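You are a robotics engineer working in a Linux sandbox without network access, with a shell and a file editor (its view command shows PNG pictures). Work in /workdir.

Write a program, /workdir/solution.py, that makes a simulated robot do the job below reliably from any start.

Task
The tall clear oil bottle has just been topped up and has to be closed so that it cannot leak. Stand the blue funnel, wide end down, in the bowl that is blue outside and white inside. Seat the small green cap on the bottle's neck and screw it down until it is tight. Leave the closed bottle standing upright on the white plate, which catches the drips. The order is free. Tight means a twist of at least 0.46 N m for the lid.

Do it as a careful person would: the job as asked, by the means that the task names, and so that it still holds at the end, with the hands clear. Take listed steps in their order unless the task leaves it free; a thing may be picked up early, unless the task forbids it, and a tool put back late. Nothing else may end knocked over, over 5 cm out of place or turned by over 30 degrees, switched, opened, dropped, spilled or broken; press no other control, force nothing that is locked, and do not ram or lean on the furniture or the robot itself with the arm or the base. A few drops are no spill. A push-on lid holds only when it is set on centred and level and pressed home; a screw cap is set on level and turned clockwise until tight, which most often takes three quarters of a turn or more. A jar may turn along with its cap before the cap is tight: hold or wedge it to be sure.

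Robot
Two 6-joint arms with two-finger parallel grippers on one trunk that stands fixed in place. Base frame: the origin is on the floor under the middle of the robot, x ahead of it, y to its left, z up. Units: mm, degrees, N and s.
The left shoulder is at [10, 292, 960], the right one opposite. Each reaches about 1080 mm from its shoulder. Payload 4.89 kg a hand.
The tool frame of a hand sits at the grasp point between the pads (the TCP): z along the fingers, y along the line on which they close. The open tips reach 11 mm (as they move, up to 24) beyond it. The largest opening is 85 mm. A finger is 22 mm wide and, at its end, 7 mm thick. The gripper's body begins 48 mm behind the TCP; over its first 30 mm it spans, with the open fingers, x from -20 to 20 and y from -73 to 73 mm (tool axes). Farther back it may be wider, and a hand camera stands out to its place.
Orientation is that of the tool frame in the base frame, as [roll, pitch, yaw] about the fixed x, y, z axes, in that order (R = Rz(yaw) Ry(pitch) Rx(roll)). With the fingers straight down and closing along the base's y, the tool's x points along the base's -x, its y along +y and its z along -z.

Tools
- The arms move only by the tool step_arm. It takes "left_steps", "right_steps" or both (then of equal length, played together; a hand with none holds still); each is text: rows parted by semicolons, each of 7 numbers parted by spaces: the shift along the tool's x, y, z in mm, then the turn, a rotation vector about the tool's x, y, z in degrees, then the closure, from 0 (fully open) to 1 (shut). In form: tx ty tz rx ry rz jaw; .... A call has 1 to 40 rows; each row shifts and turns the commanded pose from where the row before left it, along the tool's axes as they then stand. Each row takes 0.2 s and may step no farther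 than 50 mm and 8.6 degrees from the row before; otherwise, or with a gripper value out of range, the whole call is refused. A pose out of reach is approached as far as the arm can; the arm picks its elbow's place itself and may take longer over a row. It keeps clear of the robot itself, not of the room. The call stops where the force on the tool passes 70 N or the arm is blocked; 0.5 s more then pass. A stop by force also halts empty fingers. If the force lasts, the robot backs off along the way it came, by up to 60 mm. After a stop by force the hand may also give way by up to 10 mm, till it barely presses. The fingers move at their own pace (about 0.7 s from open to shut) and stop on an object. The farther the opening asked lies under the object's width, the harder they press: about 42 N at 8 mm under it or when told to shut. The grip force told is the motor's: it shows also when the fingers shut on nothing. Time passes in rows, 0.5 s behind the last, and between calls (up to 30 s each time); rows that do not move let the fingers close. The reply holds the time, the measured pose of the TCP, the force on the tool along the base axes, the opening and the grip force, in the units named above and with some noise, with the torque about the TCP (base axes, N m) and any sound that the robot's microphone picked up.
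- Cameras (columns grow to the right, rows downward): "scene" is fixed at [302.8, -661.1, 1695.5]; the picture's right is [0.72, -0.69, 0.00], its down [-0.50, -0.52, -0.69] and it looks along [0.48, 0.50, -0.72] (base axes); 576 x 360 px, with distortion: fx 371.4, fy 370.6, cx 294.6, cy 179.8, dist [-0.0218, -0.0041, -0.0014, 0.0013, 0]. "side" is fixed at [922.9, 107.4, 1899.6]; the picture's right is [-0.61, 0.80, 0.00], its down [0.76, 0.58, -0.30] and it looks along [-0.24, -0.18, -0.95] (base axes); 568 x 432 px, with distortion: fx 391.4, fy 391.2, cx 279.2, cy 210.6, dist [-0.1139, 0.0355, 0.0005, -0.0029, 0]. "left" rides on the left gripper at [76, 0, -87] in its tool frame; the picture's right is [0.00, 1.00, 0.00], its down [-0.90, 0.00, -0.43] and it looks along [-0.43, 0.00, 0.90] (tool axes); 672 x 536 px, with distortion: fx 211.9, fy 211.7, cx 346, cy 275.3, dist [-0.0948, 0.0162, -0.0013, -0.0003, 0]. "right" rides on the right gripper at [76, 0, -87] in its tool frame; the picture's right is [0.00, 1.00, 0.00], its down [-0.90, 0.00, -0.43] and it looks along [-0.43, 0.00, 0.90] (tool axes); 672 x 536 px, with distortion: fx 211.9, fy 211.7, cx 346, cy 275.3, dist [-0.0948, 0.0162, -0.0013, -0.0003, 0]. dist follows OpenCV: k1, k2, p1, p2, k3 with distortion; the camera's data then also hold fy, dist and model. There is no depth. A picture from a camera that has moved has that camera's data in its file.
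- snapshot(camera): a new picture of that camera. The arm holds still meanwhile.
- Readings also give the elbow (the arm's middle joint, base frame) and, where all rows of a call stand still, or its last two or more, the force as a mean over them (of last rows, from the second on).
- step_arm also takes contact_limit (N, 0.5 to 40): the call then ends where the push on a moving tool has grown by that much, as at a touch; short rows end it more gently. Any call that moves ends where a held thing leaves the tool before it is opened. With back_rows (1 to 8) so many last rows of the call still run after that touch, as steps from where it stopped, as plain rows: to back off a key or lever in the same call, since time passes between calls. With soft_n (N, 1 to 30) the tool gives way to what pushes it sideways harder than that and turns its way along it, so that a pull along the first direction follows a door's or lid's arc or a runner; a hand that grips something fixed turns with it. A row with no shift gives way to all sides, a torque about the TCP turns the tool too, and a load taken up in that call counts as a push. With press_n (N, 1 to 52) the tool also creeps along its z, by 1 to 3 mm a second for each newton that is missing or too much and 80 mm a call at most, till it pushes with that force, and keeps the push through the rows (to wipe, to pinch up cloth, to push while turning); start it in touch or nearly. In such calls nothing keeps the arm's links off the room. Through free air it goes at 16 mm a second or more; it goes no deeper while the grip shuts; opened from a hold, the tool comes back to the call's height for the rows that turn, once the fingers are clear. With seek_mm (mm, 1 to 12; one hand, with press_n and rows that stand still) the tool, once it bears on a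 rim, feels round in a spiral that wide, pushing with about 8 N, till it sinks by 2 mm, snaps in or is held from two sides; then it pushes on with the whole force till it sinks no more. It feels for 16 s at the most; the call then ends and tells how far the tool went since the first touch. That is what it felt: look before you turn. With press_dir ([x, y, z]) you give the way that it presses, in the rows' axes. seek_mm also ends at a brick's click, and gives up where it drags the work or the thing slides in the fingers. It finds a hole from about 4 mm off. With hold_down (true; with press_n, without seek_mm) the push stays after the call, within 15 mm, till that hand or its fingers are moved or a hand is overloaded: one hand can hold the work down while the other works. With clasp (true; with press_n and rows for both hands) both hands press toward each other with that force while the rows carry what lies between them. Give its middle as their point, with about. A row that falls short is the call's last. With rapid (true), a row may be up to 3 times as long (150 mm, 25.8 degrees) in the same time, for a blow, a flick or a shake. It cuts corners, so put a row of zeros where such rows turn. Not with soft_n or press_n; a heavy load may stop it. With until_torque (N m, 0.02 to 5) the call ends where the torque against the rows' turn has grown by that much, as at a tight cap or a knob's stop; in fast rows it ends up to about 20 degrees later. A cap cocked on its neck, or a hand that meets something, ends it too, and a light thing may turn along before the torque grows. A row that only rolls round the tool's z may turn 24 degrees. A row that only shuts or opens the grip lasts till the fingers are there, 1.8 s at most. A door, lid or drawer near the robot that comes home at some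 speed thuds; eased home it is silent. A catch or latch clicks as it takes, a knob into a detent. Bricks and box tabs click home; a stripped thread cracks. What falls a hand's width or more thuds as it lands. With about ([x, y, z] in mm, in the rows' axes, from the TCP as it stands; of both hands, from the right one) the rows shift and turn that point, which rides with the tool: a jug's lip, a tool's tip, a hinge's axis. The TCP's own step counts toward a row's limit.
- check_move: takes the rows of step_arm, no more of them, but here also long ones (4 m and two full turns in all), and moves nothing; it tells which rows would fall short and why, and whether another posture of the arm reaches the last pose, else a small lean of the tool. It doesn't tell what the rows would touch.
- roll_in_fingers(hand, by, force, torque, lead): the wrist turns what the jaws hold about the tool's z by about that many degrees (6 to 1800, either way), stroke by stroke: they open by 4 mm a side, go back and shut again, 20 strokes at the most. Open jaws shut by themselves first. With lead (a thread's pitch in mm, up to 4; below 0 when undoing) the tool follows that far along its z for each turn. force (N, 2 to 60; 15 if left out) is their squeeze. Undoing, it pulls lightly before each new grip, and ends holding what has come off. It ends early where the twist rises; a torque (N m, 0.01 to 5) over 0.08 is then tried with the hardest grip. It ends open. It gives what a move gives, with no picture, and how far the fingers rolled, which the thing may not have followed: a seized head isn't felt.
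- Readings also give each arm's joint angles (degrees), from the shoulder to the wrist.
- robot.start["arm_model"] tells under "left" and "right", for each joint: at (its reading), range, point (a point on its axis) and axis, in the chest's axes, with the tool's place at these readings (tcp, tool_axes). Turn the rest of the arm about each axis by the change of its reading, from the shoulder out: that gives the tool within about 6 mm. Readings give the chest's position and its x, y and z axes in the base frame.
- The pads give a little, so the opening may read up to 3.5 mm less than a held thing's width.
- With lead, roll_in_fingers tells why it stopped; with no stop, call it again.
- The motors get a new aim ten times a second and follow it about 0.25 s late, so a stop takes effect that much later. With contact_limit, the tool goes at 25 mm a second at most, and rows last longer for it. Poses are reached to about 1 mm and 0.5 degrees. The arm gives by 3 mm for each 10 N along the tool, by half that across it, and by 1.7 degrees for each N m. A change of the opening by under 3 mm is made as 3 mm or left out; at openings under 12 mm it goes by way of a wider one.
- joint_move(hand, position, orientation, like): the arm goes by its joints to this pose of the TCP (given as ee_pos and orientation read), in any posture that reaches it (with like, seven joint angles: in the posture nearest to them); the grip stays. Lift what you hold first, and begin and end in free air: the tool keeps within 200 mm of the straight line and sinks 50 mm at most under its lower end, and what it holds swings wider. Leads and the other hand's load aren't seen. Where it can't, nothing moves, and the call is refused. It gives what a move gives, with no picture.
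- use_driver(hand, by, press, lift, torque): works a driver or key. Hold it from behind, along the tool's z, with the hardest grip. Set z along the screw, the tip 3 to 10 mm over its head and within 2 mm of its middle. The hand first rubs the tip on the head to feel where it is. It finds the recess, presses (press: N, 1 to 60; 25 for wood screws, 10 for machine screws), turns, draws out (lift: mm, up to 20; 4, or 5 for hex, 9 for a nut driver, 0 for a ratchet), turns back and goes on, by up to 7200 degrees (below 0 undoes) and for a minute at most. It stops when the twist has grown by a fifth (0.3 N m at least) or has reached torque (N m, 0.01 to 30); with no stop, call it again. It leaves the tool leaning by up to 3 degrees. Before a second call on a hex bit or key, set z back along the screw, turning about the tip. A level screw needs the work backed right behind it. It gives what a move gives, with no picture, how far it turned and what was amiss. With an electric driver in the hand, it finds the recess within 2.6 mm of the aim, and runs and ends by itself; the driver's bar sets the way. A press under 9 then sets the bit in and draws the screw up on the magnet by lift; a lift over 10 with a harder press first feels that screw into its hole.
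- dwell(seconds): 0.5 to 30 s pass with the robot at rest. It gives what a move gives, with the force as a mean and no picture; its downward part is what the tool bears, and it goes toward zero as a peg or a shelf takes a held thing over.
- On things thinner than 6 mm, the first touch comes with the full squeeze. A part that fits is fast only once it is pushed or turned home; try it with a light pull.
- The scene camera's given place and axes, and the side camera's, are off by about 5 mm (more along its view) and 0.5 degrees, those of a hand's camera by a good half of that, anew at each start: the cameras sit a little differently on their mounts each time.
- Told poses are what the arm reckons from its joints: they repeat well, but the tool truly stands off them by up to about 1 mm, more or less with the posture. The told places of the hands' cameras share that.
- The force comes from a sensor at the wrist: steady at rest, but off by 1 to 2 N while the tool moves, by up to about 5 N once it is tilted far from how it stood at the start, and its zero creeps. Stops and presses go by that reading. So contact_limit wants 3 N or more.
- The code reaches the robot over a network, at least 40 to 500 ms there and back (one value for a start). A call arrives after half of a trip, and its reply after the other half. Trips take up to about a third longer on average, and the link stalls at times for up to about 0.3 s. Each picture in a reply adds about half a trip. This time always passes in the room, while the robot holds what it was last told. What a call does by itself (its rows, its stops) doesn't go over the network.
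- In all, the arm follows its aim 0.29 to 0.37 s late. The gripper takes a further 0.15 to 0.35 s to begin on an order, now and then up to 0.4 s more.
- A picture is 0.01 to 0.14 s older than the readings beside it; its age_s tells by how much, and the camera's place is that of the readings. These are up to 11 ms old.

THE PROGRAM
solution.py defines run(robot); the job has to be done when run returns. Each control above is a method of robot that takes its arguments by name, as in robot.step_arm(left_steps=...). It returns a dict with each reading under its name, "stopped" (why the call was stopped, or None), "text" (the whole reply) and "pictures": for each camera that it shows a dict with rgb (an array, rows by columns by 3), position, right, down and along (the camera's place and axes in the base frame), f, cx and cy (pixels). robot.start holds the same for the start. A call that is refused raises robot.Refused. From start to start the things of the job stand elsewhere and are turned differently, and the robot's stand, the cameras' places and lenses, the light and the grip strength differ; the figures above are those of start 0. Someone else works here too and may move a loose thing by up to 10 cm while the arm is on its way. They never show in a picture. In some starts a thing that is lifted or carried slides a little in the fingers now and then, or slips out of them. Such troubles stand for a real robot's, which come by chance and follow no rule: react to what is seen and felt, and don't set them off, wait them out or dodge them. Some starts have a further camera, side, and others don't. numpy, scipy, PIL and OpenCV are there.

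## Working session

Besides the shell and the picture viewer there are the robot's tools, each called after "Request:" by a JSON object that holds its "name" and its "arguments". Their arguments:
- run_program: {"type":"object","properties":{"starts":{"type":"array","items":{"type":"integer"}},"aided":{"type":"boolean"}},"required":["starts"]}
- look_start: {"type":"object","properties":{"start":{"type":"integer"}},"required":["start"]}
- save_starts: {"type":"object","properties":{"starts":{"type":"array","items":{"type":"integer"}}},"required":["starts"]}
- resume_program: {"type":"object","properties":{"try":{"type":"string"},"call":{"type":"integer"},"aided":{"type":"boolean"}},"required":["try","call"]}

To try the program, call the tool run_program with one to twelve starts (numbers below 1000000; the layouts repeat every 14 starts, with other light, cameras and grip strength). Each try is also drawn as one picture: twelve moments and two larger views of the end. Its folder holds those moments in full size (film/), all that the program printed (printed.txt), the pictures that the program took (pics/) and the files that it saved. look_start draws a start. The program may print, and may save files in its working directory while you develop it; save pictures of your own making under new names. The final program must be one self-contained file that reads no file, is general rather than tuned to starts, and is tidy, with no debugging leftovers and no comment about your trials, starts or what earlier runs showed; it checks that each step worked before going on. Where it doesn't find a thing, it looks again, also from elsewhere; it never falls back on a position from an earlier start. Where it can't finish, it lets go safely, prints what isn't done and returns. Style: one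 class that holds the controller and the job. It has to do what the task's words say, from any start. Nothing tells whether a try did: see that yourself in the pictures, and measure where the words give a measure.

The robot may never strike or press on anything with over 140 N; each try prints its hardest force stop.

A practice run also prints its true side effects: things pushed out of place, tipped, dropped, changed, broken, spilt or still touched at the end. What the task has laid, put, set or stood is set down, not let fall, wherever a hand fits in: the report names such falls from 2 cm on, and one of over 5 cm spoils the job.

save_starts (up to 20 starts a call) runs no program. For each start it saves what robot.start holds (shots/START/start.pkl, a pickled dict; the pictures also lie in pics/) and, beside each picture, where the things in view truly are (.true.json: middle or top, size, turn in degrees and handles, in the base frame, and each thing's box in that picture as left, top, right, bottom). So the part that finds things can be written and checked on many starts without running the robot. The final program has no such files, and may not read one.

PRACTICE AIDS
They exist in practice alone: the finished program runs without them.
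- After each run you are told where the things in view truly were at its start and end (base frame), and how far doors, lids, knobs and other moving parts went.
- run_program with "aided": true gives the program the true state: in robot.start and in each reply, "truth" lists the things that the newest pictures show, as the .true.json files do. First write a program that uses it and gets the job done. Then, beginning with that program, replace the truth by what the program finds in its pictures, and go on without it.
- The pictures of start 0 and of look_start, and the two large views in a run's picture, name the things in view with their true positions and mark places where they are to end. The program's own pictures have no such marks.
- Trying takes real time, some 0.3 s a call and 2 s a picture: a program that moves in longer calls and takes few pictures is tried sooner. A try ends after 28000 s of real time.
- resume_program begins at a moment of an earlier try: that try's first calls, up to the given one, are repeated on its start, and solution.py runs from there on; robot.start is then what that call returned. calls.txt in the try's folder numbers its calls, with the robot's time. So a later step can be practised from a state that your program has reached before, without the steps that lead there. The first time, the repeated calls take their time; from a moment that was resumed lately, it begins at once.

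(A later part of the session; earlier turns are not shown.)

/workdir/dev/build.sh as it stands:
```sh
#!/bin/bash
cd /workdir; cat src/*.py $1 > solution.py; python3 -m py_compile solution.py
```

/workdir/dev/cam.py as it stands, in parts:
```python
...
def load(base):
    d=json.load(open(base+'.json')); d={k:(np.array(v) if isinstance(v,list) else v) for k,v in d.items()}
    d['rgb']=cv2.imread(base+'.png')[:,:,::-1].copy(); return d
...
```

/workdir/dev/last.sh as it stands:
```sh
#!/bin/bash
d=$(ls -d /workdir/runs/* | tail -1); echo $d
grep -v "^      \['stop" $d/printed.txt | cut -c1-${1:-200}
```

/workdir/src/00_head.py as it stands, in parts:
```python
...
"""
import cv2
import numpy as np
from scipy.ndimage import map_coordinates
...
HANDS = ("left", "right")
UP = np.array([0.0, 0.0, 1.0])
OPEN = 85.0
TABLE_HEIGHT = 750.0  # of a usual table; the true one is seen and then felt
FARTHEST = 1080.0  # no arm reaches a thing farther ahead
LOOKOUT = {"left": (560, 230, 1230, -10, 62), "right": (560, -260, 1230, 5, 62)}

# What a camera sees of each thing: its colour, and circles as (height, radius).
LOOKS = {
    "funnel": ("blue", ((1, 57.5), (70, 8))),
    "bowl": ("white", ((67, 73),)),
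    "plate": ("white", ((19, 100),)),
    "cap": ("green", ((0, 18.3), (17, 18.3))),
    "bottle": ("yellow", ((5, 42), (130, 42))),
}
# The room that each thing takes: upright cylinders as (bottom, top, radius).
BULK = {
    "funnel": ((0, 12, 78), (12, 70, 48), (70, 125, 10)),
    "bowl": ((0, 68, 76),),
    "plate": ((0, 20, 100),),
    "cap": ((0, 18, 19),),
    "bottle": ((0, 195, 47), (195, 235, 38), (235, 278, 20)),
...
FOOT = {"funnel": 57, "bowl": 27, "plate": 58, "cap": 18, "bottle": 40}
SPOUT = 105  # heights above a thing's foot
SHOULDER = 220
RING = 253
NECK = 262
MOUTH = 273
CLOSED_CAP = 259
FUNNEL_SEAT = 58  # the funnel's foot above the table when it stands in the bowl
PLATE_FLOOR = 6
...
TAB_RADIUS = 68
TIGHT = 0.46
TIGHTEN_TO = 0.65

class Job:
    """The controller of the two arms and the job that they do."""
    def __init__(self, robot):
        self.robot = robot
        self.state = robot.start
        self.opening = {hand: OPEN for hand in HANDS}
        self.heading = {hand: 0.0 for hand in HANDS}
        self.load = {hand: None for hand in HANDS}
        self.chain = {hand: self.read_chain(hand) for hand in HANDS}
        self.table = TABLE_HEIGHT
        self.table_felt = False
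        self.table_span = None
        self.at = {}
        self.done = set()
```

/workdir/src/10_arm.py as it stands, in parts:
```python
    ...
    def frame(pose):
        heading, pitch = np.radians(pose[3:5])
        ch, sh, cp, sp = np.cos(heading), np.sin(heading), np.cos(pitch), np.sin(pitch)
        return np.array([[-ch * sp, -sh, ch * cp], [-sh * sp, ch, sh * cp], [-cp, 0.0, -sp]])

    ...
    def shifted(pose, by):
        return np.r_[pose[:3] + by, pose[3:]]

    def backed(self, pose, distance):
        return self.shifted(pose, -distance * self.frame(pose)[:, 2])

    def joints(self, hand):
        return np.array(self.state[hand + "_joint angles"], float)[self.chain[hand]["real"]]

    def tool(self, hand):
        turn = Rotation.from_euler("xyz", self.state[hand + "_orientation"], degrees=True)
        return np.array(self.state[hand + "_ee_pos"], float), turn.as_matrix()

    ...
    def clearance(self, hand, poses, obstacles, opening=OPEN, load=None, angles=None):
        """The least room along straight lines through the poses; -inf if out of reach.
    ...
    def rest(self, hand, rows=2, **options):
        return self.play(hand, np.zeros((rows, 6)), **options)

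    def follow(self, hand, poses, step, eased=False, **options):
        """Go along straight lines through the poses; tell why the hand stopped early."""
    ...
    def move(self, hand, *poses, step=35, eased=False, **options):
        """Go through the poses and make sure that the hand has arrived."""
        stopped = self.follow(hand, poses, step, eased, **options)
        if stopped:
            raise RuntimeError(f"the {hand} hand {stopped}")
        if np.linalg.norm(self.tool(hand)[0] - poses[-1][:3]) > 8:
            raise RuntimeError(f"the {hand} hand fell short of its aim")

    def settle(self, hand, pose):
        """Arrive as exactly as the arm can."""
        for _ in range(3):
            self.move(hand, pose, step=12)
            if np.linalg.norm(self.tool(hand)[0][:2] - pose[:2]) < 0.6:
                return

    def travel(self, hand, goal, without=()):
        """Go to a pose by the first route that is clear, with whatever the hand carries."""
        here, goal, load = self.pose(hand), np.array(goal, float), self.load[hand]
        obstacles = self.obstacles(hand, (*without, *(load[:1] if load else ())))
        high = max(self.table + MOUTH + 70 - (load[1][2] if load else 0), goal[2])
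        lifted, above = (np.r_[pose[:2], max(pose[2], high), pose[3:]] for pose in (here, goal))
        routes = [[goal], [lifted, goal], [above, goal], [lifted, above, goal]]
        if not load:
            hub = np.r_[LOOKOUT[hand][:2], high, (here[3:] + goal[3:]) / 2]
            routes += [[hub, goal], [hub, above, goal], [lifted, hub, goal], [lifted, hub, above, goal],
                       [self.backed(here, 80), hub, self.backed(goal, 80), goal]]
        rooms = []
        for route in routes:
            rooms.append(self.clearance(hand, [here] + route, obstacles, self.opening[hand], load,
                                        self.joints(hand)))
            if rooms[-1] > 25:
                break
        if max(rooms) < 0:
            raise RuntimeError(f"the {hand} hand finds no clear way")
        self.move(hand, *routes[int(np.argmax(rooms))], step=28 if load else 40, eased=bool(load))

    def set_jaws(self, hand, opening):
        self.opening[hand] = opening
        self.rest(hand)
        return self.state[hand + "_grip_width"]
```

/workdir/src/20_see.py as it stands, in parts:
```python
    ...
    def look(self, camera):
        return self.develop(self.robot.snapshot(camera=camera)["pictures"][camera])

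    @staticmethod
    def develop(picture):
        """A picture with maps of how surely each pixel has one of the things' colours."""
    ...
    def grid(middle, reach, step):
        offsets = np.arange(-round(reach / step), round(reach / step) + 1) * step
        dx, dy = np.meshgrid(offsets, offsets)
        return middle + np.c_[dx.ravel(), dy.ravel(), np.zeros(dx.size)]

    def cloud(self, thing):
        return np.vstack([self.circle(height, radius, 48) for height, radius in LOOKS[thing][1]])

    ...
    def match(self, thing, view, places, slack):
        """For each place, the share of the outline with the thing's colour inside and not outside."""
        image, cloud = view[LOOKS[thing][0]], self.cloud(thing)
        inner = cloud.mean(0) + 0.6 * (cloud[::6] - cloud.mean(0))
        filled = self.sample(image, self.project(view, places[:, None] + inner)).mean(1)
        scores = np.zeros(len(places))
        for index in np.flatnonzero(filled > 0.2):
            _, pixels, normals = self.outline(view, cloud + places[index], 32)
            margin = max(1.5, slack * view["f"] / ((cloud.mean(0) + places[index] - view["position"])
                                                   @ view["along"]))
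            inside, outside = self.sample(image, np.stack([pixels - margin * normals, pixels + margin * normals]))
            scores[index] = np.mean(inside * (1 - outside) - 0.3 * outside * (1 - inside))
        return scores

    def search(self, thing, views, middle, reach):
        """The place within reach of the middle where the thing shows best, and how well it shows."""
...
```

```bash
cd /workdir; python3 - <<'E'
import re
p='src/00_head.py'; s=open(p).read()
s=s.replace('''    "bottle": ("yellow", ((5, 42), (130, 42))),
''','''    "bottle": ("yellow", ((5, 42), (130, 42))),
    "closed": ("green", ((252, 18), (276, 18.3))),
''')
s=s.replace('''LOOKOUT = {"left": (560, 230, 1230, -10, 62), "right": (560, -260, 1230, 5, 62)}
''','''LOOKOUTS = (
    {"left": (560, 230, 1230, -10, 62), "right": (560, -260, 1230, 5, 62)},
    {"left": (700, 330, 1170, -30, 65), "right": (700, -340, 1170, 25, 65)},
    {"left": (640, 130, 1170, 0, 80), "right": (640, -170, 1170, 0, 80)},
)
''')
s=s.replace('''        self.table = TABLE_HEIGHT
''','''        self.mount = {}
        self.table = TABLE_HEIGHT
''').replace('''        self.at = {}
''','''        self.at = {}
        self.glimpses = []
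        self.cap_on_neck = False
''')
open(p,'w').write(s)
p='src/10_arm.py'; s=open(p).read()
s=s.replace('LOOKOUT[hand]','LOOKOUTS[0][hand]'); open(p,'w').write(s)
p='src/20_see.py'; s=open(p).read()
s=s.replace('''        return self.develop(self.robot.snapshot(camera=camera)["pictures"][camera])
''','''        view = self.develop(self.robot.snapshot(camera=camera)["pictures"][camera])
        if camera in self.mount:
            view["position"] = view["position"] + self.tool(camera)[1] @ self.mount[camera]
        return view
''').replace("0.6 * (cloud[::6]","0.8 * (cloud[::6]")
open(p,'w').write(s)
E
cat > src/30_find.py <<'E'
    # ---------------------------------------------------------------- finding the things

    def find_things(self, views):
        """Search the whole table; tell which things were not found."""
        middle = np.array([780.0, -30.0, self.table])
        found = {}
        for thing, least in (("plate", 0.5), ("bowl", 0.45), ("bottle", 0.1), ("funnel", 0.55), ("cap", 0.6)):
            place, score = self.search(thing, views, middle, 720)
            if score > least:
                found[thing] = place
        if "bowl" in found:
            place, score = self.search("funnel", views, found["bowl"] + FUNNEL_SEAT * UP, 24)
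            if score > 0.55:
                found["funnel"] = place
        self.cap_on_neck = False
        if "bottle" in found:
            if "plate" in found and self.apart(found["bottle"], found["plate"]) < 60:
                found["bottle"][2] += PLATE_FLOOR
            place, score = self.search("closed", views, found["bottle"], 30)
            if score > 0.6:
                self.cap_on_neck = True
                found["bottle"], found["cap"] = place, place + CLOSED_CAP * UP
        self.at.update(found)
        self.glimpses = [(view, found["funnel"]) for view in views] if "funnel" in found else []
        return [thing for thing in BULK if thing not in found]

    def survey(self):
        """Find all five things, from further lookouts if need be."""
        views = []
        for lookout in LOOKOUTS:
            for hand in HANDS:
                self.travel(hand, lookout[hand])
            views += [self.look(hand) for hand in HANDS]
            missing = self.find_things(views)
            if not missing:
                break
        else:
            missing = self.find_things(views + [self.look("scene")])
        for thing in missing:
            self.at.pop(thing, None)
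        self.park()
        corners = [place[:2] + side * FOOT[thing] for thing, place in self.at.items() for side in (-1, 1)]
        corners += [] if self.table_span is None else list(self.table_span)
        if corners:
            self.table_span = np.array([np.min(corners, 0), np.max(corners, 0)])

    def park(self):
        for hand in HANDS:
            self.travel(hand, LOOKOUTS[0][hand])

    @staticmethod
    def apart(a, b):
        return np.linalg.norm((a - b)[..., :2], axis=-1)

    def free_spots(self, margin):
        """Places on a grid that are surely on the table, since things were seen all round them."""
        low, high = self.table_span + [[margin], [-margin]]
        spots = self.grid(np.r_[(low + high) / 2, self.table], (high - low).max() / 2, 15.0)
        return spots[np.all((spots[:, :2] >= low) & (spots[:, :2] <= high), axis=1)]

    def feel_table(self):
        """Touch a bare spot of the table with the fingertips to learn its height."""
        hand, spots = "right", self.free_spots(40)
        room = np.min([self.apart(spots, place) - BULK[thing][0][2] for thing, place in self.at.items()], 0)
        for spot in spots[np.argsort(self.apart(spots, self.pose(hand)) - 4 * np.minimum(room, 110))][:60]:
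            low = np.r_[spot + 25 * UP, self.bearing(hand, spot), 90]
            if self.clearance(hand, [self.shifted(low, 60 * UP), low], self.obstacles(hand), 40) > 25:
                break
        else:
            raise RuntimeError("no bare spot of the table is within reach")
        self.opening[hand] = 40
        self.travel(hand, self.shifted(low, 50 * UP))
        touched = self.follow(hand, [self.shifted(low, -70 * UP)], 4, contact_limit=4)
        height = self.pose(hand)[2] - TIPS_AT_40
        self.move(hand, self.shifted(low, 50 * UP))
        if not touched:
            raise RuntimeError("the table was not felt")
        for place in self.at.values():
            place[2] += height - self.table
        self.table, self.table_felt = height, True

    def locate(self, thing, view, reach=130):
        """The place of a thing in one near picture, searched round where it was last seen."""
        if thing == "bottle" and not self.cap_on_neck:
            place, score = self.find_ring(view, self.at[thing], reach)
            sure = score > 0.36
        else:
            shape = "closed" if thing == "bottle" else thing
            place, score = self.fit(shape, view, self.search(shape, [view], self.at[thing], reach)[0], 0.3)
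            sure = score > 0.3
        if not sure:
            raise RuntimeError(f"the {thing} is not where it was")
        return place

    def circle_round(self, hand, thing, poses, doubt):
        """Locate a thing from several poses, apart from the error of the camera's mount.

        Gives the place and that error, in the tool's axes.
        """
        height = RING if thing == "bottle" else LOOKS[thing][1][0][0]
        for _ in range(3):
            rows, seen = [], []
            for pose in poses:
                self.travel(hand, self.shifted(pose, self.at[thing]))
                view = self.look(hand)
                place = self.locate(thing, view)
                if self.apart(place, self.at[thing]) > 25:
                    self.at[thing] = place
                    raise RuntimeError(f"the {thing} has moved")
                ray = place + height * UP - view["position"]
                rows.append(np.c_[np.eye(2), -np.c_[np.eye(2), -ray[:2] / ray[2]] @ self.tool(hand)[1]])
                seen.append(place[:2] - (place[2] - self.at[thing][2]) * ray[:2] / ray[2])
            system = np.vstack(rows + [np.c_[np.zeros((3, 2)), np.eye(3) * 0.4 / doubt]])
            wanted = np.r_[np.ravel(seen), np.zeros(3)]
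            answer = np.linalg.lstsq(system, wanted, rcond=None)[0]
            self.at[thing] = np.r_[answer[:2], self.at[thing][2]]
            if np.abs(system @ answer - wanted).max() < 1.8:
                return answer[2:]
        raise RuntimeError(f"the looks at the {thing} do not agree")

    def calibrate(self, hand):
        """Learn where the hand's camera truly sits by turning it round a thing."""
        things = [thing for thing in ("bowl", "plate", "funnel", "cap") if thing in self.at]
        for thing in sorted(things, key=lambda thing: self.apart(self.at[thing], self.pose(hand))):
            place, top = self.at[thing], BULK[thing][-1][1]
            bearing = self.bearing(hand, place)
            for height, back in ((110, 0), (110, 60), (190, 60), (300, 120)):
                middle = self.backed(np.r_[(top + height) * UP, bearing, 0], back)
                poses = [self.backed(np.r_[top * UP, bearing, 50], height + back / 2)]
                poses += [np.r_[middle[:3], bearing + turn, 90] for turn in (-80, 0, 80)]
                path = [self.shifted(pose, place) for pose in poses]
                if self.clearance(hand, path, self.obstacles(hand)) > 20:
                    self.opening[hand] = OPEN
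                    self.mount[hand] = self.circle_round(hand, thing, poses, 4.0)
                    return
        raise RuntimeError(f"the {hand} hand finds nothing to check its camera on")

E
cat > src/40_job.py <<'E'
    # ---------------------------------------------------------------- taking and setting down

    def plan_grasp(self, thing, height, opening, hands, pitches, goal=None, lifts=(0,), places=None, wish=20):
        """A hand and the poses to take a thing at and, with a goal, to carry and set it down at.

        Gives (hand, grasp, end, lift), or None if there is no room.
        """
        place = {**self.at, **(places or {})}[thing]
        base = "bowl" if thing == "funnel" else "plate"
        best, most = None, wish / 4
        for lift, hand, pitch, turn in product(lifts, hands, pitches, (0, -20, 20, -40, 40)):
            obstacles = self.obstacles(hand, (thing,), places)
            grasp = end = np.r_[place + height * UP, self.bearing(hand, place) + turn, pitch]
            room = self.clearance(hand, [grasp, self.backed(grasp, STANDOFF)], obstacles, opening)
            if goal is not None and room > most:
                end = np.r_[goal + height * UP, self.bearing(hand, goal) + turn, pitch]
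                way = [np.r_[pose[:2], self.table + height + lift, pose[3:]] for pose in (grasp, end)]
                beside = self.obstacles(hand, (thing, base), places) if lift > BULK[base][0][1] else obstacles
                room = min(room, self.clearance(hand, [self.backed(end, STANDOFF), end], obstacles, opening),
                           self.clearance(hand, [grasp, *way, end], obstacles, 35),
                           2 * self.clearance(hand, way, beside, 35, (thing, -height * UP)))
            if room > most:
                best, most = (hand, grasp, end, lift), room
            if room > wish:
                break
        return best

    def close_in(self, thing, hand, grasp, opening):
        """Bring the open jaws round a thing, looking at it on the way; give the pose reached."""
        reach = grasp[:3] - self.at[thing]
        self.opening[hand] = opening
        self.travel(hand, self.backed(grasp, STANDOFF))
        for distance, allowed in ((55, 25), (0, 6)):
            view = self.look(hand)
            before, self.at[thing] = self.at[thing], self.locate(thing, view)
            if self.apart(before, self.at[thing]) > allowed:
                raise RuntimeError(f"the {thing} has moved")
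            if thing == "funnel":
                self.glimpses.append((view, self.at[thing]))
            grasp = np.r_[self.at[thing] + reach, grasp[3:]]
            self.move(hand, self.backed(grasp, distance), step=10, **({} if distance else {"contact_limit": 6}))
        return grasp

    def grip(self, hand, part):
        narrow, wide = WIDTHS[part]
        self.set_jaws(hand, 0)
        self.rest(hand, 3)
        if not narrow < self.state[hand + "_grip_width"] < wide:
            raise RuntimeError(f"the {hand} hand did not get hold of the {part}")

    def check_held(self, hand, part):
        if self.state[hand + "_grip_width"] < WIDTHS[part][0]:
            raise RuntimeError(f"the {part} has slipped out of the {hand} hand")

    def touch_down(self, hand, depth, force=3.5):
        """Lower the hand by at most depth, till what it holds bears on something."""
        return self.follow(hand, [self.shifted(self.pose(hand), -depth * UP)], 2, contact_limit=force)

    def release(self, hand, opening=OPEN):
        """Open the jaws and draw the hand back along its fingers."""
        self.set_jaws(hand, opening)
        self.load[hand] = None
        self.move(hand, self.backed(self.pose(hand), STANDOFF), step=15)

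    # ---------------------------------------------------------------- the funnel

    def stand_funnel(self):
        """Take the funnel by its spout and stand it level in the bowl."""
        plan = self.plan_grasp("funnel", SPOUT, 55, HANDS, (75, 62, 50, 40, 30),
                               self.at["bowl"] + FUNNEL_SEAT * UP, (90,))
        if plan is None:
            return False
        hand, grasp, end, lift = plan
        grasp = self.close_in("funnel", hand, grasp, 55)
        tab = self.find_tab(self.glimpses)
        self.grip(hand, "spout")
        self.load[hand] = ("funnel", -SPOUT * UP)
        level = self.table + SPOUT + lift
        self.move(hand, np.r_[grasp[:2], level, grasp[3:]], np.r_[end[:2], level, end[3:]], step=25, eased=True)
        tab = Rotation.from_euler("z", end[3] - grasp[3], degrees=True).apply(tab)
        for _ in range(3):
            foot = self.line_up_funnel(hand, tab)
            height = self.pose(hand)[2] - foot[2]
            self.touch_down(hand, foot[2] - self.table - FUNNEL_SEAT + 20, 3)
            self.check_held(hand, "spout")
            if self.pose(hand)[2] - height - self.table < FUNNEL_SEAT + 6:
                break
            self.move(hand, np.r_[self.pose(hand)[:2], level, end[3:]], step=12)
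        else:
            raise RuntimeError("the funnel does not go into the bowl")
        self.at["funnel"] = self.pose(hand)[:3] - height * UP
        self.release(hand, 55)
        return True

    def line_up_funnel(self, hand, tab):
        """Bring the funnel over the bowl so that both its rim and its tab fit in; give its place."""
        for _ in range(5):
            self.check_held(hand, "spout")
            view, pose = self.look(hand), self.pose(hand)
            foot, share = self.fit("funnel", view, pose[:3] + self.load[hand][1], 5)
            if share < 0.3:
                foot, share = self.fit("funnel", view, self.search("funnel", [view], foot, 24)[0], 8)
            if share < 0.3:
                raise RuntimeError("the funnel is not seen in the hand")
            self.load[hand] = ("funnel", foot - pose[:3])
            self.at["bowl"] = self.locate("bowl", view)
            shift = (self.at["bowl"] - TAB_SHIFT * tab - foot) * [1, 1, 0]
            if np.linalg.norm(shift) < 1.3:
                break
            self.move(hand, self.shifted(pose, shift), step=12)
        return foot

    # ---------------------------------------------------------------- the bottle

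    def plan_carry(self, goal, wish=20):
        """Plan to carry the bottle by its neck, as low as the things on the way allow."""
        lifts = (32,) if goal[2] > self.table + 1 or self.at["bottle"][2] > self.table + 1 else (14, 32)
        hands = sorted(HANDS, key=lambda hand: max(self.apart(self.chain[hand]["points"][0], place)
                                                   for place in (goal, self.at["bottle"])))
        height, pitches = (CLOSED_CAP + 8, (85, 70, 55, 45, 35, 25)) if self.cap_on_neck else (NECK, (55, 45, 35, 25))
        return self.plan_grasp("bottle", height, OPEN, hands, pitches, goal, lifts, wish=wish)

    def carry_bottle(self, plan, onto_plate=False):
        hand, grasp, end, lift = plan
        height = grasp[2] - self.at["bottle"][2]
        grasp = self.close_in("bottle", hand, grasp, OPEN)
        self.grip(hand, "neck")
        self.load[hand] = ("bottle", -height * UP)
        level = self.table + height + lift
        self.move(hand, np.r_[grasp[:2], level, grasp[3:]], step=6)
        self.check_held(hand, "neck")
        self.move(hand, np.r_[end[:2], level, end[3:]], step=18, eased=True)
        for _ in range(3 if onto_plate else 0):
            self.at["plate"] = self.locate("plate", self.look(hand))
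            if self.apart(self.at["plate"], self.pose(hand)) < 4:
                break
            self.move(hand, np.r_[self.at["plate"][:2], level, end[3:]], step=18, eased=True)
        self.check_held(hand, "neck")
        if not self.touch_down(hand, lift + 12, 5):
            raise RuntimeError("the bottle found nothing to stand on")
        self.at["bottle"] = np.r_[self.pose(hand)[:2], self.table + onto_plate * PLATE_FLOOR]
        self.release(hand)

    def plan_cap_grasp(self, places=None, wish=20):
        """The heading at which the right hand has most room to look at the cap and take it."""
        cap, best, most = self.at["cap"], None, wish / 2
        obstacles = self.obstacles("right", ("cap",), places)
        for turn in (0, 30, -30, 60, -60, 90, -90, 115, -115):
            heading = self.bearing("right", cap) + turn
            above = [np.r_[cap + CAP_LOOK * UP, heading + side, 90] for side in (50, -50, 0)]
            room = self.clearance("right", above + [np.r_[cap + CAP_GRIP * UP, heading, 90]], obstacles, 62)
            if room > most:
                best, most = heading, room
            if room > wish:
                break
        return best

    def plan_hold(self, places=None, wish=20):
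        return self.plan_grasp("bottle", SHOULDER, OPEN, ("left",), (20, 30), places=places, wish=wish)

    def suits_closing(self, spot, wish):
        """Whether the bottle can be held and capped at this spot."""
        places, bearing = {"bottle": spot}, self.bearing("right", spot)
        column = [np.r_[spot + height * UP, bearing, 90] for height in (NECK_LOOK + wish / 2, MOUTH)]
        return (self.clearance("right", column, self.obstacles("right", ("bottle", "cap"))) > wish / 2
                and self.plan_hold(places, wish) is not None
                and (self.cap_on_neck or self.plan_cap_grasp(places, wish) is not None))

    def bring_bottle_near(self):
        """Carry the bottle to where both hands can work on it, toward the plate."""
        bottle, spots = self.at["bottle"], self.free_spots(45)
        for thing, place in self.at.items():
            if thing != "bottle" and not (thing == "cap" and self.cap_on_neck):
                spots = spots[self.apart(spots, place) > max(BULK[thing][0][2] + 85, 135)]
        cost = self.apart(spots, bottle) + 0.5 * self.apart(spots, self.at.get("plate", bottle))
        for spot in spots[np.argsort(cost)]:
            plan = self.suits_closing(spot, 24) and self.plan_carry(spot)
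            if plan:
                self.carry_bottle(plan)
                return True
        return False

    def stand_bottle_on_plate(self):
        plan = self.plan_carry(self.at["plate"] + PLATE_FLOOR * UP)
        if plan is None:
            return False
        self.carry_bottle(plan, onto_plate=True)
        return True

    # ---------------------------------------------------------------- the cap

    def close_bottle(self):
        """Hold the bottle with the left hand, and seat and tighten the cap with the right."""
        if not self.suits_closing(self.at["bottle"], 10):
            return self.bring_bottle_near()
        hand = "right"
        gripped = None if self.cap_on_neck else self.take_cap()
        bottle = self.at["bottle"]
        self.travel(hand, np.r_[bottle + NECK_LOOK * UP, self.bearing(hand, bottle), 90])
        self.hold_bottle()
        first = self.pose(hand)[3] + self.roll_room(hand, -1)
        self.circle_round(hand, "bottle", [np.r_[NECK_LOOK * UP, first - turn, 90] for turn in (180, 90, 0)], 3.0)
        self.rest(hand, 4)
        slack = self.state[hand + "_wrist_torque"][2]
        if gripped is not None:
            self.seat_cap(gripped)
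        else:
            self.regrip_cap()
        self.screw_down(slack)
        self.done.add("cap")
        for hand in ("right", "left"):
            self.release(hand)
        return True

    def hold_bottle(self):
        self.at["bottle"] = self.locate("bottle", self.look("right"))
        plan = self.plan_hold(wish=10)
        if plan is None:
            raise RuntimeError("there is no room to hold the bottle")
        grasp = plan[1]
        self.opening["left"] = OPEN
        self.travel("left", self.backed(grasp, STANDOFF))
        for distance in (60, 0):
            if self.apart(self.locate("bottle", self.look("right")), grasp) > 4:
                raise RuntimeError("the bottle has moved")
            self.move("left", self.backed(grasp, distance), step=10, contact_limit=6)
        self.grip("left", "shoulder")

    def take_cap(self):
        """Pick the cap up centred between the fingers; give its place in the tool's axes, as seen."""
        hand, heading = "right", self.plan_cap_grasp(wish=10)
        self.opening[hand] = 62
        self.circle_round(hand, "cap", [np.r_[CAP_LOOK * UP, heading + side, 90] for side in (50, -50, 0)], 3.0)
        grasp = np.r_[self.at["cap"] + CAP_GRIP * UP, heading, 90]
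        self.move(hand, self.shifted(grasp, 25 * UP), step=15)
        if self.apart(self.locate("cap", self.look(hand)), grasp) > 5:
            raise RuntimeError("the cap has moved")
        self.move(hand, self.shifted(grasp, 2 * UP), step=6, contact_limit=6)
        self.settle(hand, grasp)
        self.grip(hand, "cap")
        self.load[hand] = ("cap", -CAP_GRIP * UP)
        return self.cap_in_hand()

    def cap_in_hand(self):
        """Where the camera sees the held cap, in the tool's axes."""
        self.check_held("right", "cap")
        view, (tcp, frame) = self.look("right"), self.tool("right")
        places = np.array([tcp + frame @ [x, 0, CAP_GRIP + z] for x in range(-10, 11, 2) for z in range(-12, 13, 2)])
        place = places[np.argmax(self.match("cap", view, places, 1.5))]
        place, share = self.fit("cap", view, place, 15)
        if share < 0.45:
            raise RuntimeError("the cap does not sit level in the fingers")
        return frame.T @ (place - tcp)

    def seat_cap(self, gripped):
        """Set the held cap on the neck and press it down to the thread."""
        hand = "right"
        slid = self.cap_in_hand() - gripped
        slid = slid * [1, 0, 1] * (np.linalg.norm(slid) > 1.5)
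        pose = np.r_[self.at["bottle"] + (MOUTH + CAP_GRIP) * UP - self.tool(hand)[1] @ slid, self.pose(hand)[3], 90]
        self.move(hand, self.shifted(pose, 20 * UP), step=15)
        self.settle(hand, self.shifted(pose, 7 * UP))
        self.touch_down(hand, 24)
        for feel in ({}, {"seek_mm": 4}, {"seek_mm": 7}):
            self.rest(hand, 8, press_n=9, **feel)
            self.check_held(hand, "cap")
            if pose[2] - self.pose(hand)[2] > 7:
                break
        else:
            raise RuntimeError("the cap does not go down over the neck")
        self.load[hand], self.cap_on_neck = None, True
        if slid.any() or feel:
            self.regrip_cap()

    def regrip_cap(self):
        """Grip the cap that sits on the neck anew, on the bottle's axis."""
        hand = "right"
        self.set_jaws(hand, 55)
        pose = np.r_[self.at["bottle"] + (CLOSED_CAP + CAP_GRIP) * UP, self.pose(hand)[3], 90]
        self.move(hand, self.shifted(pose, 2 * UP), step=10, contact_limit=6)
        self.settle(hand, pose)
        self.grip(hand, "cap")

    def roll_room(self, hand, way):
        """How far the wrist can still roll about the fingers, clockwise (1) or against it (-1)."""
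        chain = self.chain[hand]
        way *= np.sign(chain["axes"][5] @ chain["frame"][:, 2])
        return abs(chain["range"][5][int(way > 0)] - self.joints(hand)[5]) - 8

    def roll(self, hand, angle, step, still=0, **options):
        """Roll the hand about its downward fingers; tell how far it went."""
        count, before = int(np.ceil(abs(angle) / step)), self.pose(hand)[3]
        self.play(hand, [[0, 0, 0, 0, 0, angle / count]] * count + [[0] * 6] * still, **options)
        self.heading[hand] = before - angle
        return before - self.pose(hand)[3]

    def screw_down(self, slack):
        """Turn the cap clockwise under a light push till the twist, read at rest, shows it tight."""
        hand, turned, twist, readings = "right", 0.0, 0.0, []
        while turned < 1000:
            if self.roll_room(hand, 1) < 15:
                self.set_jaws(hand, 50)
                self.roll(hand, -240, 20)
                self.grip(hand, "cap")
            if turned < 190 and twist < 0.15:
                turned += self.roll(hand, min(50, self.roll_room(hand, 1)), 5, 2, press_n=8, until_torque=0.25)
            else:
                angle = np.clip((TIGHTEN_TO + 0.04 - twist) / TWIST_PER_DEGREE, 2, 12)
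                turned += self.roll(hand, angle, 4, 3, press_n=8 if twist < 0.15 else 16)
            self.check_held(hand, "cap")
            twist = self.state[hand + "_wrist_torque"][2] - slack
            readings.append(twist)
            slipping = len(readings) > 8 and min(readings[-4:]) > TIGHT + 0.06 and twist < max(readings[-8:-4])
            if twist > TIGHTEN_TO or slipping:
                print(f"The cap is tight at {twist:.2f} N m, after {turned:.0f} degrees.")
                return
        raise RuntimeError("the cap does not get tight")

    # ---------------------------------------------------------------- the whole job

    def let_go(self):
        """Set down what a hand carries, open it and draw it back."""
        for hand in ("right", "left"):
            gripping = self.opening[hand] == 0
            if self.load[hand] and self.state[hand + "_grip_width"] > 8:
                thing, offset = self.load[hand]
                if thing == "cap":
                    self.move(hand, np.r_[self.pose(hand)[:2], self.at["bottle"][2] + NECK_LOOK, self.pose(hand)[3:]])
                self.travel(hand, np.r_[self.at[thing] - offset + 20 * UP, self.pose(hand)[3:]])
                self.touch_down(hand, 45)
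            if gripping:
                self.release(hand)
            self.load[hand] = None

    def open_tasks(self):
        """What is still to do, by the last survey."""
        at, tasks = self.at, {}
        if not ("funnel" in at and "bowl" in at and at["funnel"][2] > self.table + 30):
            tasks["the funnel does not stand in the bowl"] = (self.stand_funnel, ("funnel", "bowl"))
        if not (self.cap_on_neck and "cap" in self.done):
            tasks["the bottle is not closed tight"] = (self.close_bottle, ("bottle", "cap"))
        if not ("bottle" in at and "plate" in at and self.apart(at["bottle"], at["plate"]) < 20):
            needs = ("bottle", "plate") if self.cap_on_neck and "cap" in self.done else ("a tight cap",)
            tasks["the bottle does not stand on the plate"] = (self.stand_bottle_on_plate, needs)
        return tasks

    def run(self):
        for _ in range(16):
            try:
                self.survey()
                if not self.table_felt:
                    self.feel_table()
                    continue
                for hand in HANDS:
                    if hand not in self.mount:
                        self.calibrate(hand)
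                        self.park()
                tasks = self.open_tasks()
                if not any(step() for step, needs in tasks.values() if all(thing in self.at for thing in needs)):
                    break
            except (RuntimeError, self.robot.Refused) as trouble:
                print(f"Setback: {trouble}.")
                self.let_go()
        tasks = self.open_tasks()
        print("Not done: " + "; ".join(tasks) + "." if tasks else "The job is done.")


def run(robot):
    Job(robot).run()
E
python3 - <<'E'
p='/workdir/src/00_head.py'; s=open(p).read()
s=s.replace('import cv2\n','from itertools import product\n\nimport cv2\n')
s=s.replace('''TIGHT = 0.46
''','''TAB_SHIFT = 9  # the funnel's axis from the bowl's, away from the tab
STANDOFF = 100
TIPS_AT_40 = 22.3
CAP_GRIP = 24.5
CAP_LOOK = 90
NECK_LOOK = 362
WIDTHS = {"spout": (9, 27), "neck": (25, 41), "shoulder": (50, 78), "cap": (32, 40)}
TWIST_PER_DEGREE = 0.042
TIGHT = 0.46
''')
open(p,'w').write(s)
E
cat > dev/wrap.py <<'E'


import pickle, time
np.set_printoptions(precision=1, suppress=True, linewidth=200)
NAMES={'funnel':'funnel','bowl':'glaze bowl','plate':'plate','cap':'lid','bottle':'sunflower oil bottle'}
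class Dev(Job):
    def __init__(s,robot):
        super().__init__(robot); s.T={}; s.n=0; s.last={}
    def say(s,*a): print('%.0f'%s.state['time'],*a)
    def truth(s,k):
        t=s.T.get(NAMES[k])
        if t is None: return np.full(3,np.nan)
        p=np.array(t.get('centre',t.get('top')),float); p[2]=t['foot_top_z'][0] if 'foot_top_z' in t else 740
        if k=='funnel': a=np.radians(t['yaw']); p[:2]-=10*np.array([np.cos(a),np.sin(a)])
        return p
    def tr(s,k):
        t=s.T.get(NAMES[k],{}); return f"{k}:{s.truth(k)} yaw {t.get('yaw')} tilt {t.get('tilt')}"
    def look(s,camera):
        r=s.robot.snapshot(camera=camera); s.n+=1
        for t in r.get('truth',[]): s.T[t['name']]=t
        real=s.robot
        class R:
            snapshot=staticmethod(lambda camera: r)
        s.robot=R
        try: v=super().look(camera)
        finally: s.robot=real
        s.last=v; return v
    def find_things(s,views):
        m=super().find_things(views)
        s.say('survey',' '.join(f'{k}{(v-s.truth(k))[:2] if s.T else v}' for k,v in s.at.items()),'missing',m,'on neck',s.cap_on_neck,'|',s.tr('funnel') if s.T else '', 'bottle tilt',s.T.get(NAMES['bottle'],{}).get('tilt')); return m
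    def feel_table(s): super().feel_table(); s.say('table',round(s.table,1))
    def fit(s,*a,**k):
        p,q=super().fit(*a,**k); s.q=q; return p,q
    def find_ring(s,*a):
        p,q=super().find_ring(*a); s.q=q; return p,q
    def locate(s,thing,view,*a,**k):
        try: p=super().locate(thing,view,*a,**k)
        except RuntimeError: s.say('  locate failed',thing,'q %.2f'%s.q,'look',s.n,s.tr(thing)); raise
        s.say('  locate',thing,p-s.truth(thing) if s.T else p,'q %.2f'%s.q,'look',s.n); return p
    def circle_round(s,hand,thing,*a):
        e=super().circle_round(hand,thing,*a); s.say('round',hand,thing,'err',s.at[thing]-s.truth(thing),'mount',e); return e
    def find_tab(s,g):
        a=super().find_tab(g); s.say('tab %.0f'%np.degrees(np.arctan2(a[1],a[0])),'true',s.T.get('funnel',{}).get('yaw')); return a
    def close_in(s,thing,hand,grasp,o):
        s.say('close_in',thing,hand,grasp); return super().close_in(thing,hand,grasp,o)
    def grip(s,hand,part):
        try: super().grip(hand,part)
        finally: s.say('grip',hand,part,s.state[hand+'_grip_width'],s.state[hand+'_grasp_force'],s.pose(hand))
    def cap_in_hand(s):
        p=super().cap_in_hand(); tcp,R=s.tool('right'); s.say('cap in hand',p,'q %.2f'%s.q,'true',R.T@(s.truth('cap')-tcp),s.T.get('lid',{}).get('tilt')); return p
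    def line_up_funnel(s,hand,tab):
        f=super().line_up_funnel(hand,tab); s.say('lined up; foot err',f-s.truth('funnel'),s.tr('funnel'),s.tr('bowl')); return f
    def touch_down(s,hand,*a):
        r=super().touch_down(hand,*a); s.say('touch',hand,s.pose(hand),bool(r),s.state[hand+'_ft_force']); return r
    def roll(s,hand,angle,*a,**k):
        r=super().roll(hand,angle,*a,**k); s.say('  roll %.0f'%r,'z',s.state[hand+'_ee_pos'][2],'Mz',s.state[hand+'_wrist_torque'][2],'F',s.state[hand+'_ft_force']); return r
    def play(s,hand,rows,**k):
        r=super().play(hand,rows,**k)
        extra=[l[:170] for l in s.state['text'].split('\n') if not l.startswith(('left_','right_','time','chest','head','left joints','right joints','stops so far')) and 'changed by as much' not in l]
        if extra: s.say('!!',hand,extra)
        if 'press_n' in k and not np.any(rows): s.say('press',k,s.pose(hand),s.state[hand+'_ft_force'])
        return r
def run(robot):
    t=time.process_time(); Dev(robot).run(); print('cpu %.0f'%(time.process_time()-t))
E
dev/build.sh dev/wrap.py
```

```text
(no output)
```

Request:
{"name": "run_program", "arguments": {"starts": [0], "aided": true}}

```text
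start 0: the program crashed; ended at 9 s after 6 calls; force stops 0; side effects: none; picture: runs/010_start0/film.png
truly, at the start (base frame, mm): funnel middle [743.0, -54.0, 802.0], turned -180.0 degrees; glaze bowl top [869.0, 254.0, 748.0], turned -9.0 degrees; sunflower oil bottle middle [890.0, 46.0, 876.0], turned -94.0 degrees; plate top [758.0, -462.0, 746.0], turned 70.0 degrees
truly, at the end (base frame, mm): funnel middle [743.0, -54.0, 802.0], turned -180.0 degrees; glaze bowl top [869.0, 254.0, 748.0], turned -9.0 degrees; sunflower oil bottle middle [890.0, 46.0, 876.0], turned -94.0 degrees; plate top [758.0, -462.0, 746.0], turned 70.0 degrees
3 survey plate[-8.  6.] bowl[-20.  -2.] bottle[-14. -10.] funnel[-9.  0.] cap[nan nan] missing [] on neck False | funnel:[753. -54. 740.] yaw -180.0 tilt 0 bottle tilt 0
Traceback (most recent call last):
  File "solution.py", line 1016, in run
    t=time.process_time(); Dev(robot).run(); print('cpu %.0f'%(time.process_time()-t))
                           ~~~~~~~~~~~~~~^^
  File "solution.py", line 935, in run
    self.feel_table()
    ~~~~~~~~~~~~~~~^^
  File "solution.py", line 983, in feel_table
    def feel_table(s): super().feel_table(); s.say('table',round(s.table,1))
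                       ~~~~~~~~~~~~~~~~~~^^
  File "solution.py", line 511, in feel_table
    for spot in spots[np.argsort(self.apart(spots, self.pose(hand)) - 4 * np.minimum(room, 110))][:60]:
                                 ~~~~~~~~~~^^^^^^^^^^^^^^^^^^^^^^^^
  File "solution.py", line 499, in apart
    return np.linalg.norm((a - b)[..., :2], axis=-1)
                           ~~^~~
ValueError: operands could not be broadcast together with shapes (423,3) (5,)
```

```bash
cd /workdir; dev/last.sh 220
```

```text
/workdir/runs/010_start0
3 survey plate[-8.  6.] bowl[-20.  -2.] bottle[-14. -10.] funnel[-9.  0.] cap[nan nan] missing [] on neck False | funnel:[753. -54. 740.] yaw -180.0 tilt 0 bottle tilt 0
Traceback (most recent call last):
  File "solution.py", line 1016, in run
    t=time.process_time(); Dev(robot).run(); print('cpu %.0f'%(time.process_time()-t))
                           ~~~~~~~~~~~~~~^^
  File "solution.py", line 935, in run
    self.feel_table()
    ~~~~~~~~~~~~~~~^^
  File "solution.py", line 983, in feel_table
    def feel_table(s): super().feel_table(); s.say('table',round(s.table,1))
                       ~~~~~~~~~~~~~~~~~~^^
  File "solution.py", line 511, in feel_table
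    for spot in spots[np.argsort(self.apart(spots, self.pose(hand)) - 4 * np.minimum(room, 110))][:60]:
                                 ~~~~~~~~~~^^^^^^^^^^^^^^^^^^^^^^^^
  File "solution.py", line 499, in apart
    return np.linalg.norm((a - b)[..., :2], axis=-1)
                           ~~^~~
ValueError: operands could not be broadcast together with shapes (423,3) (5,) 
```

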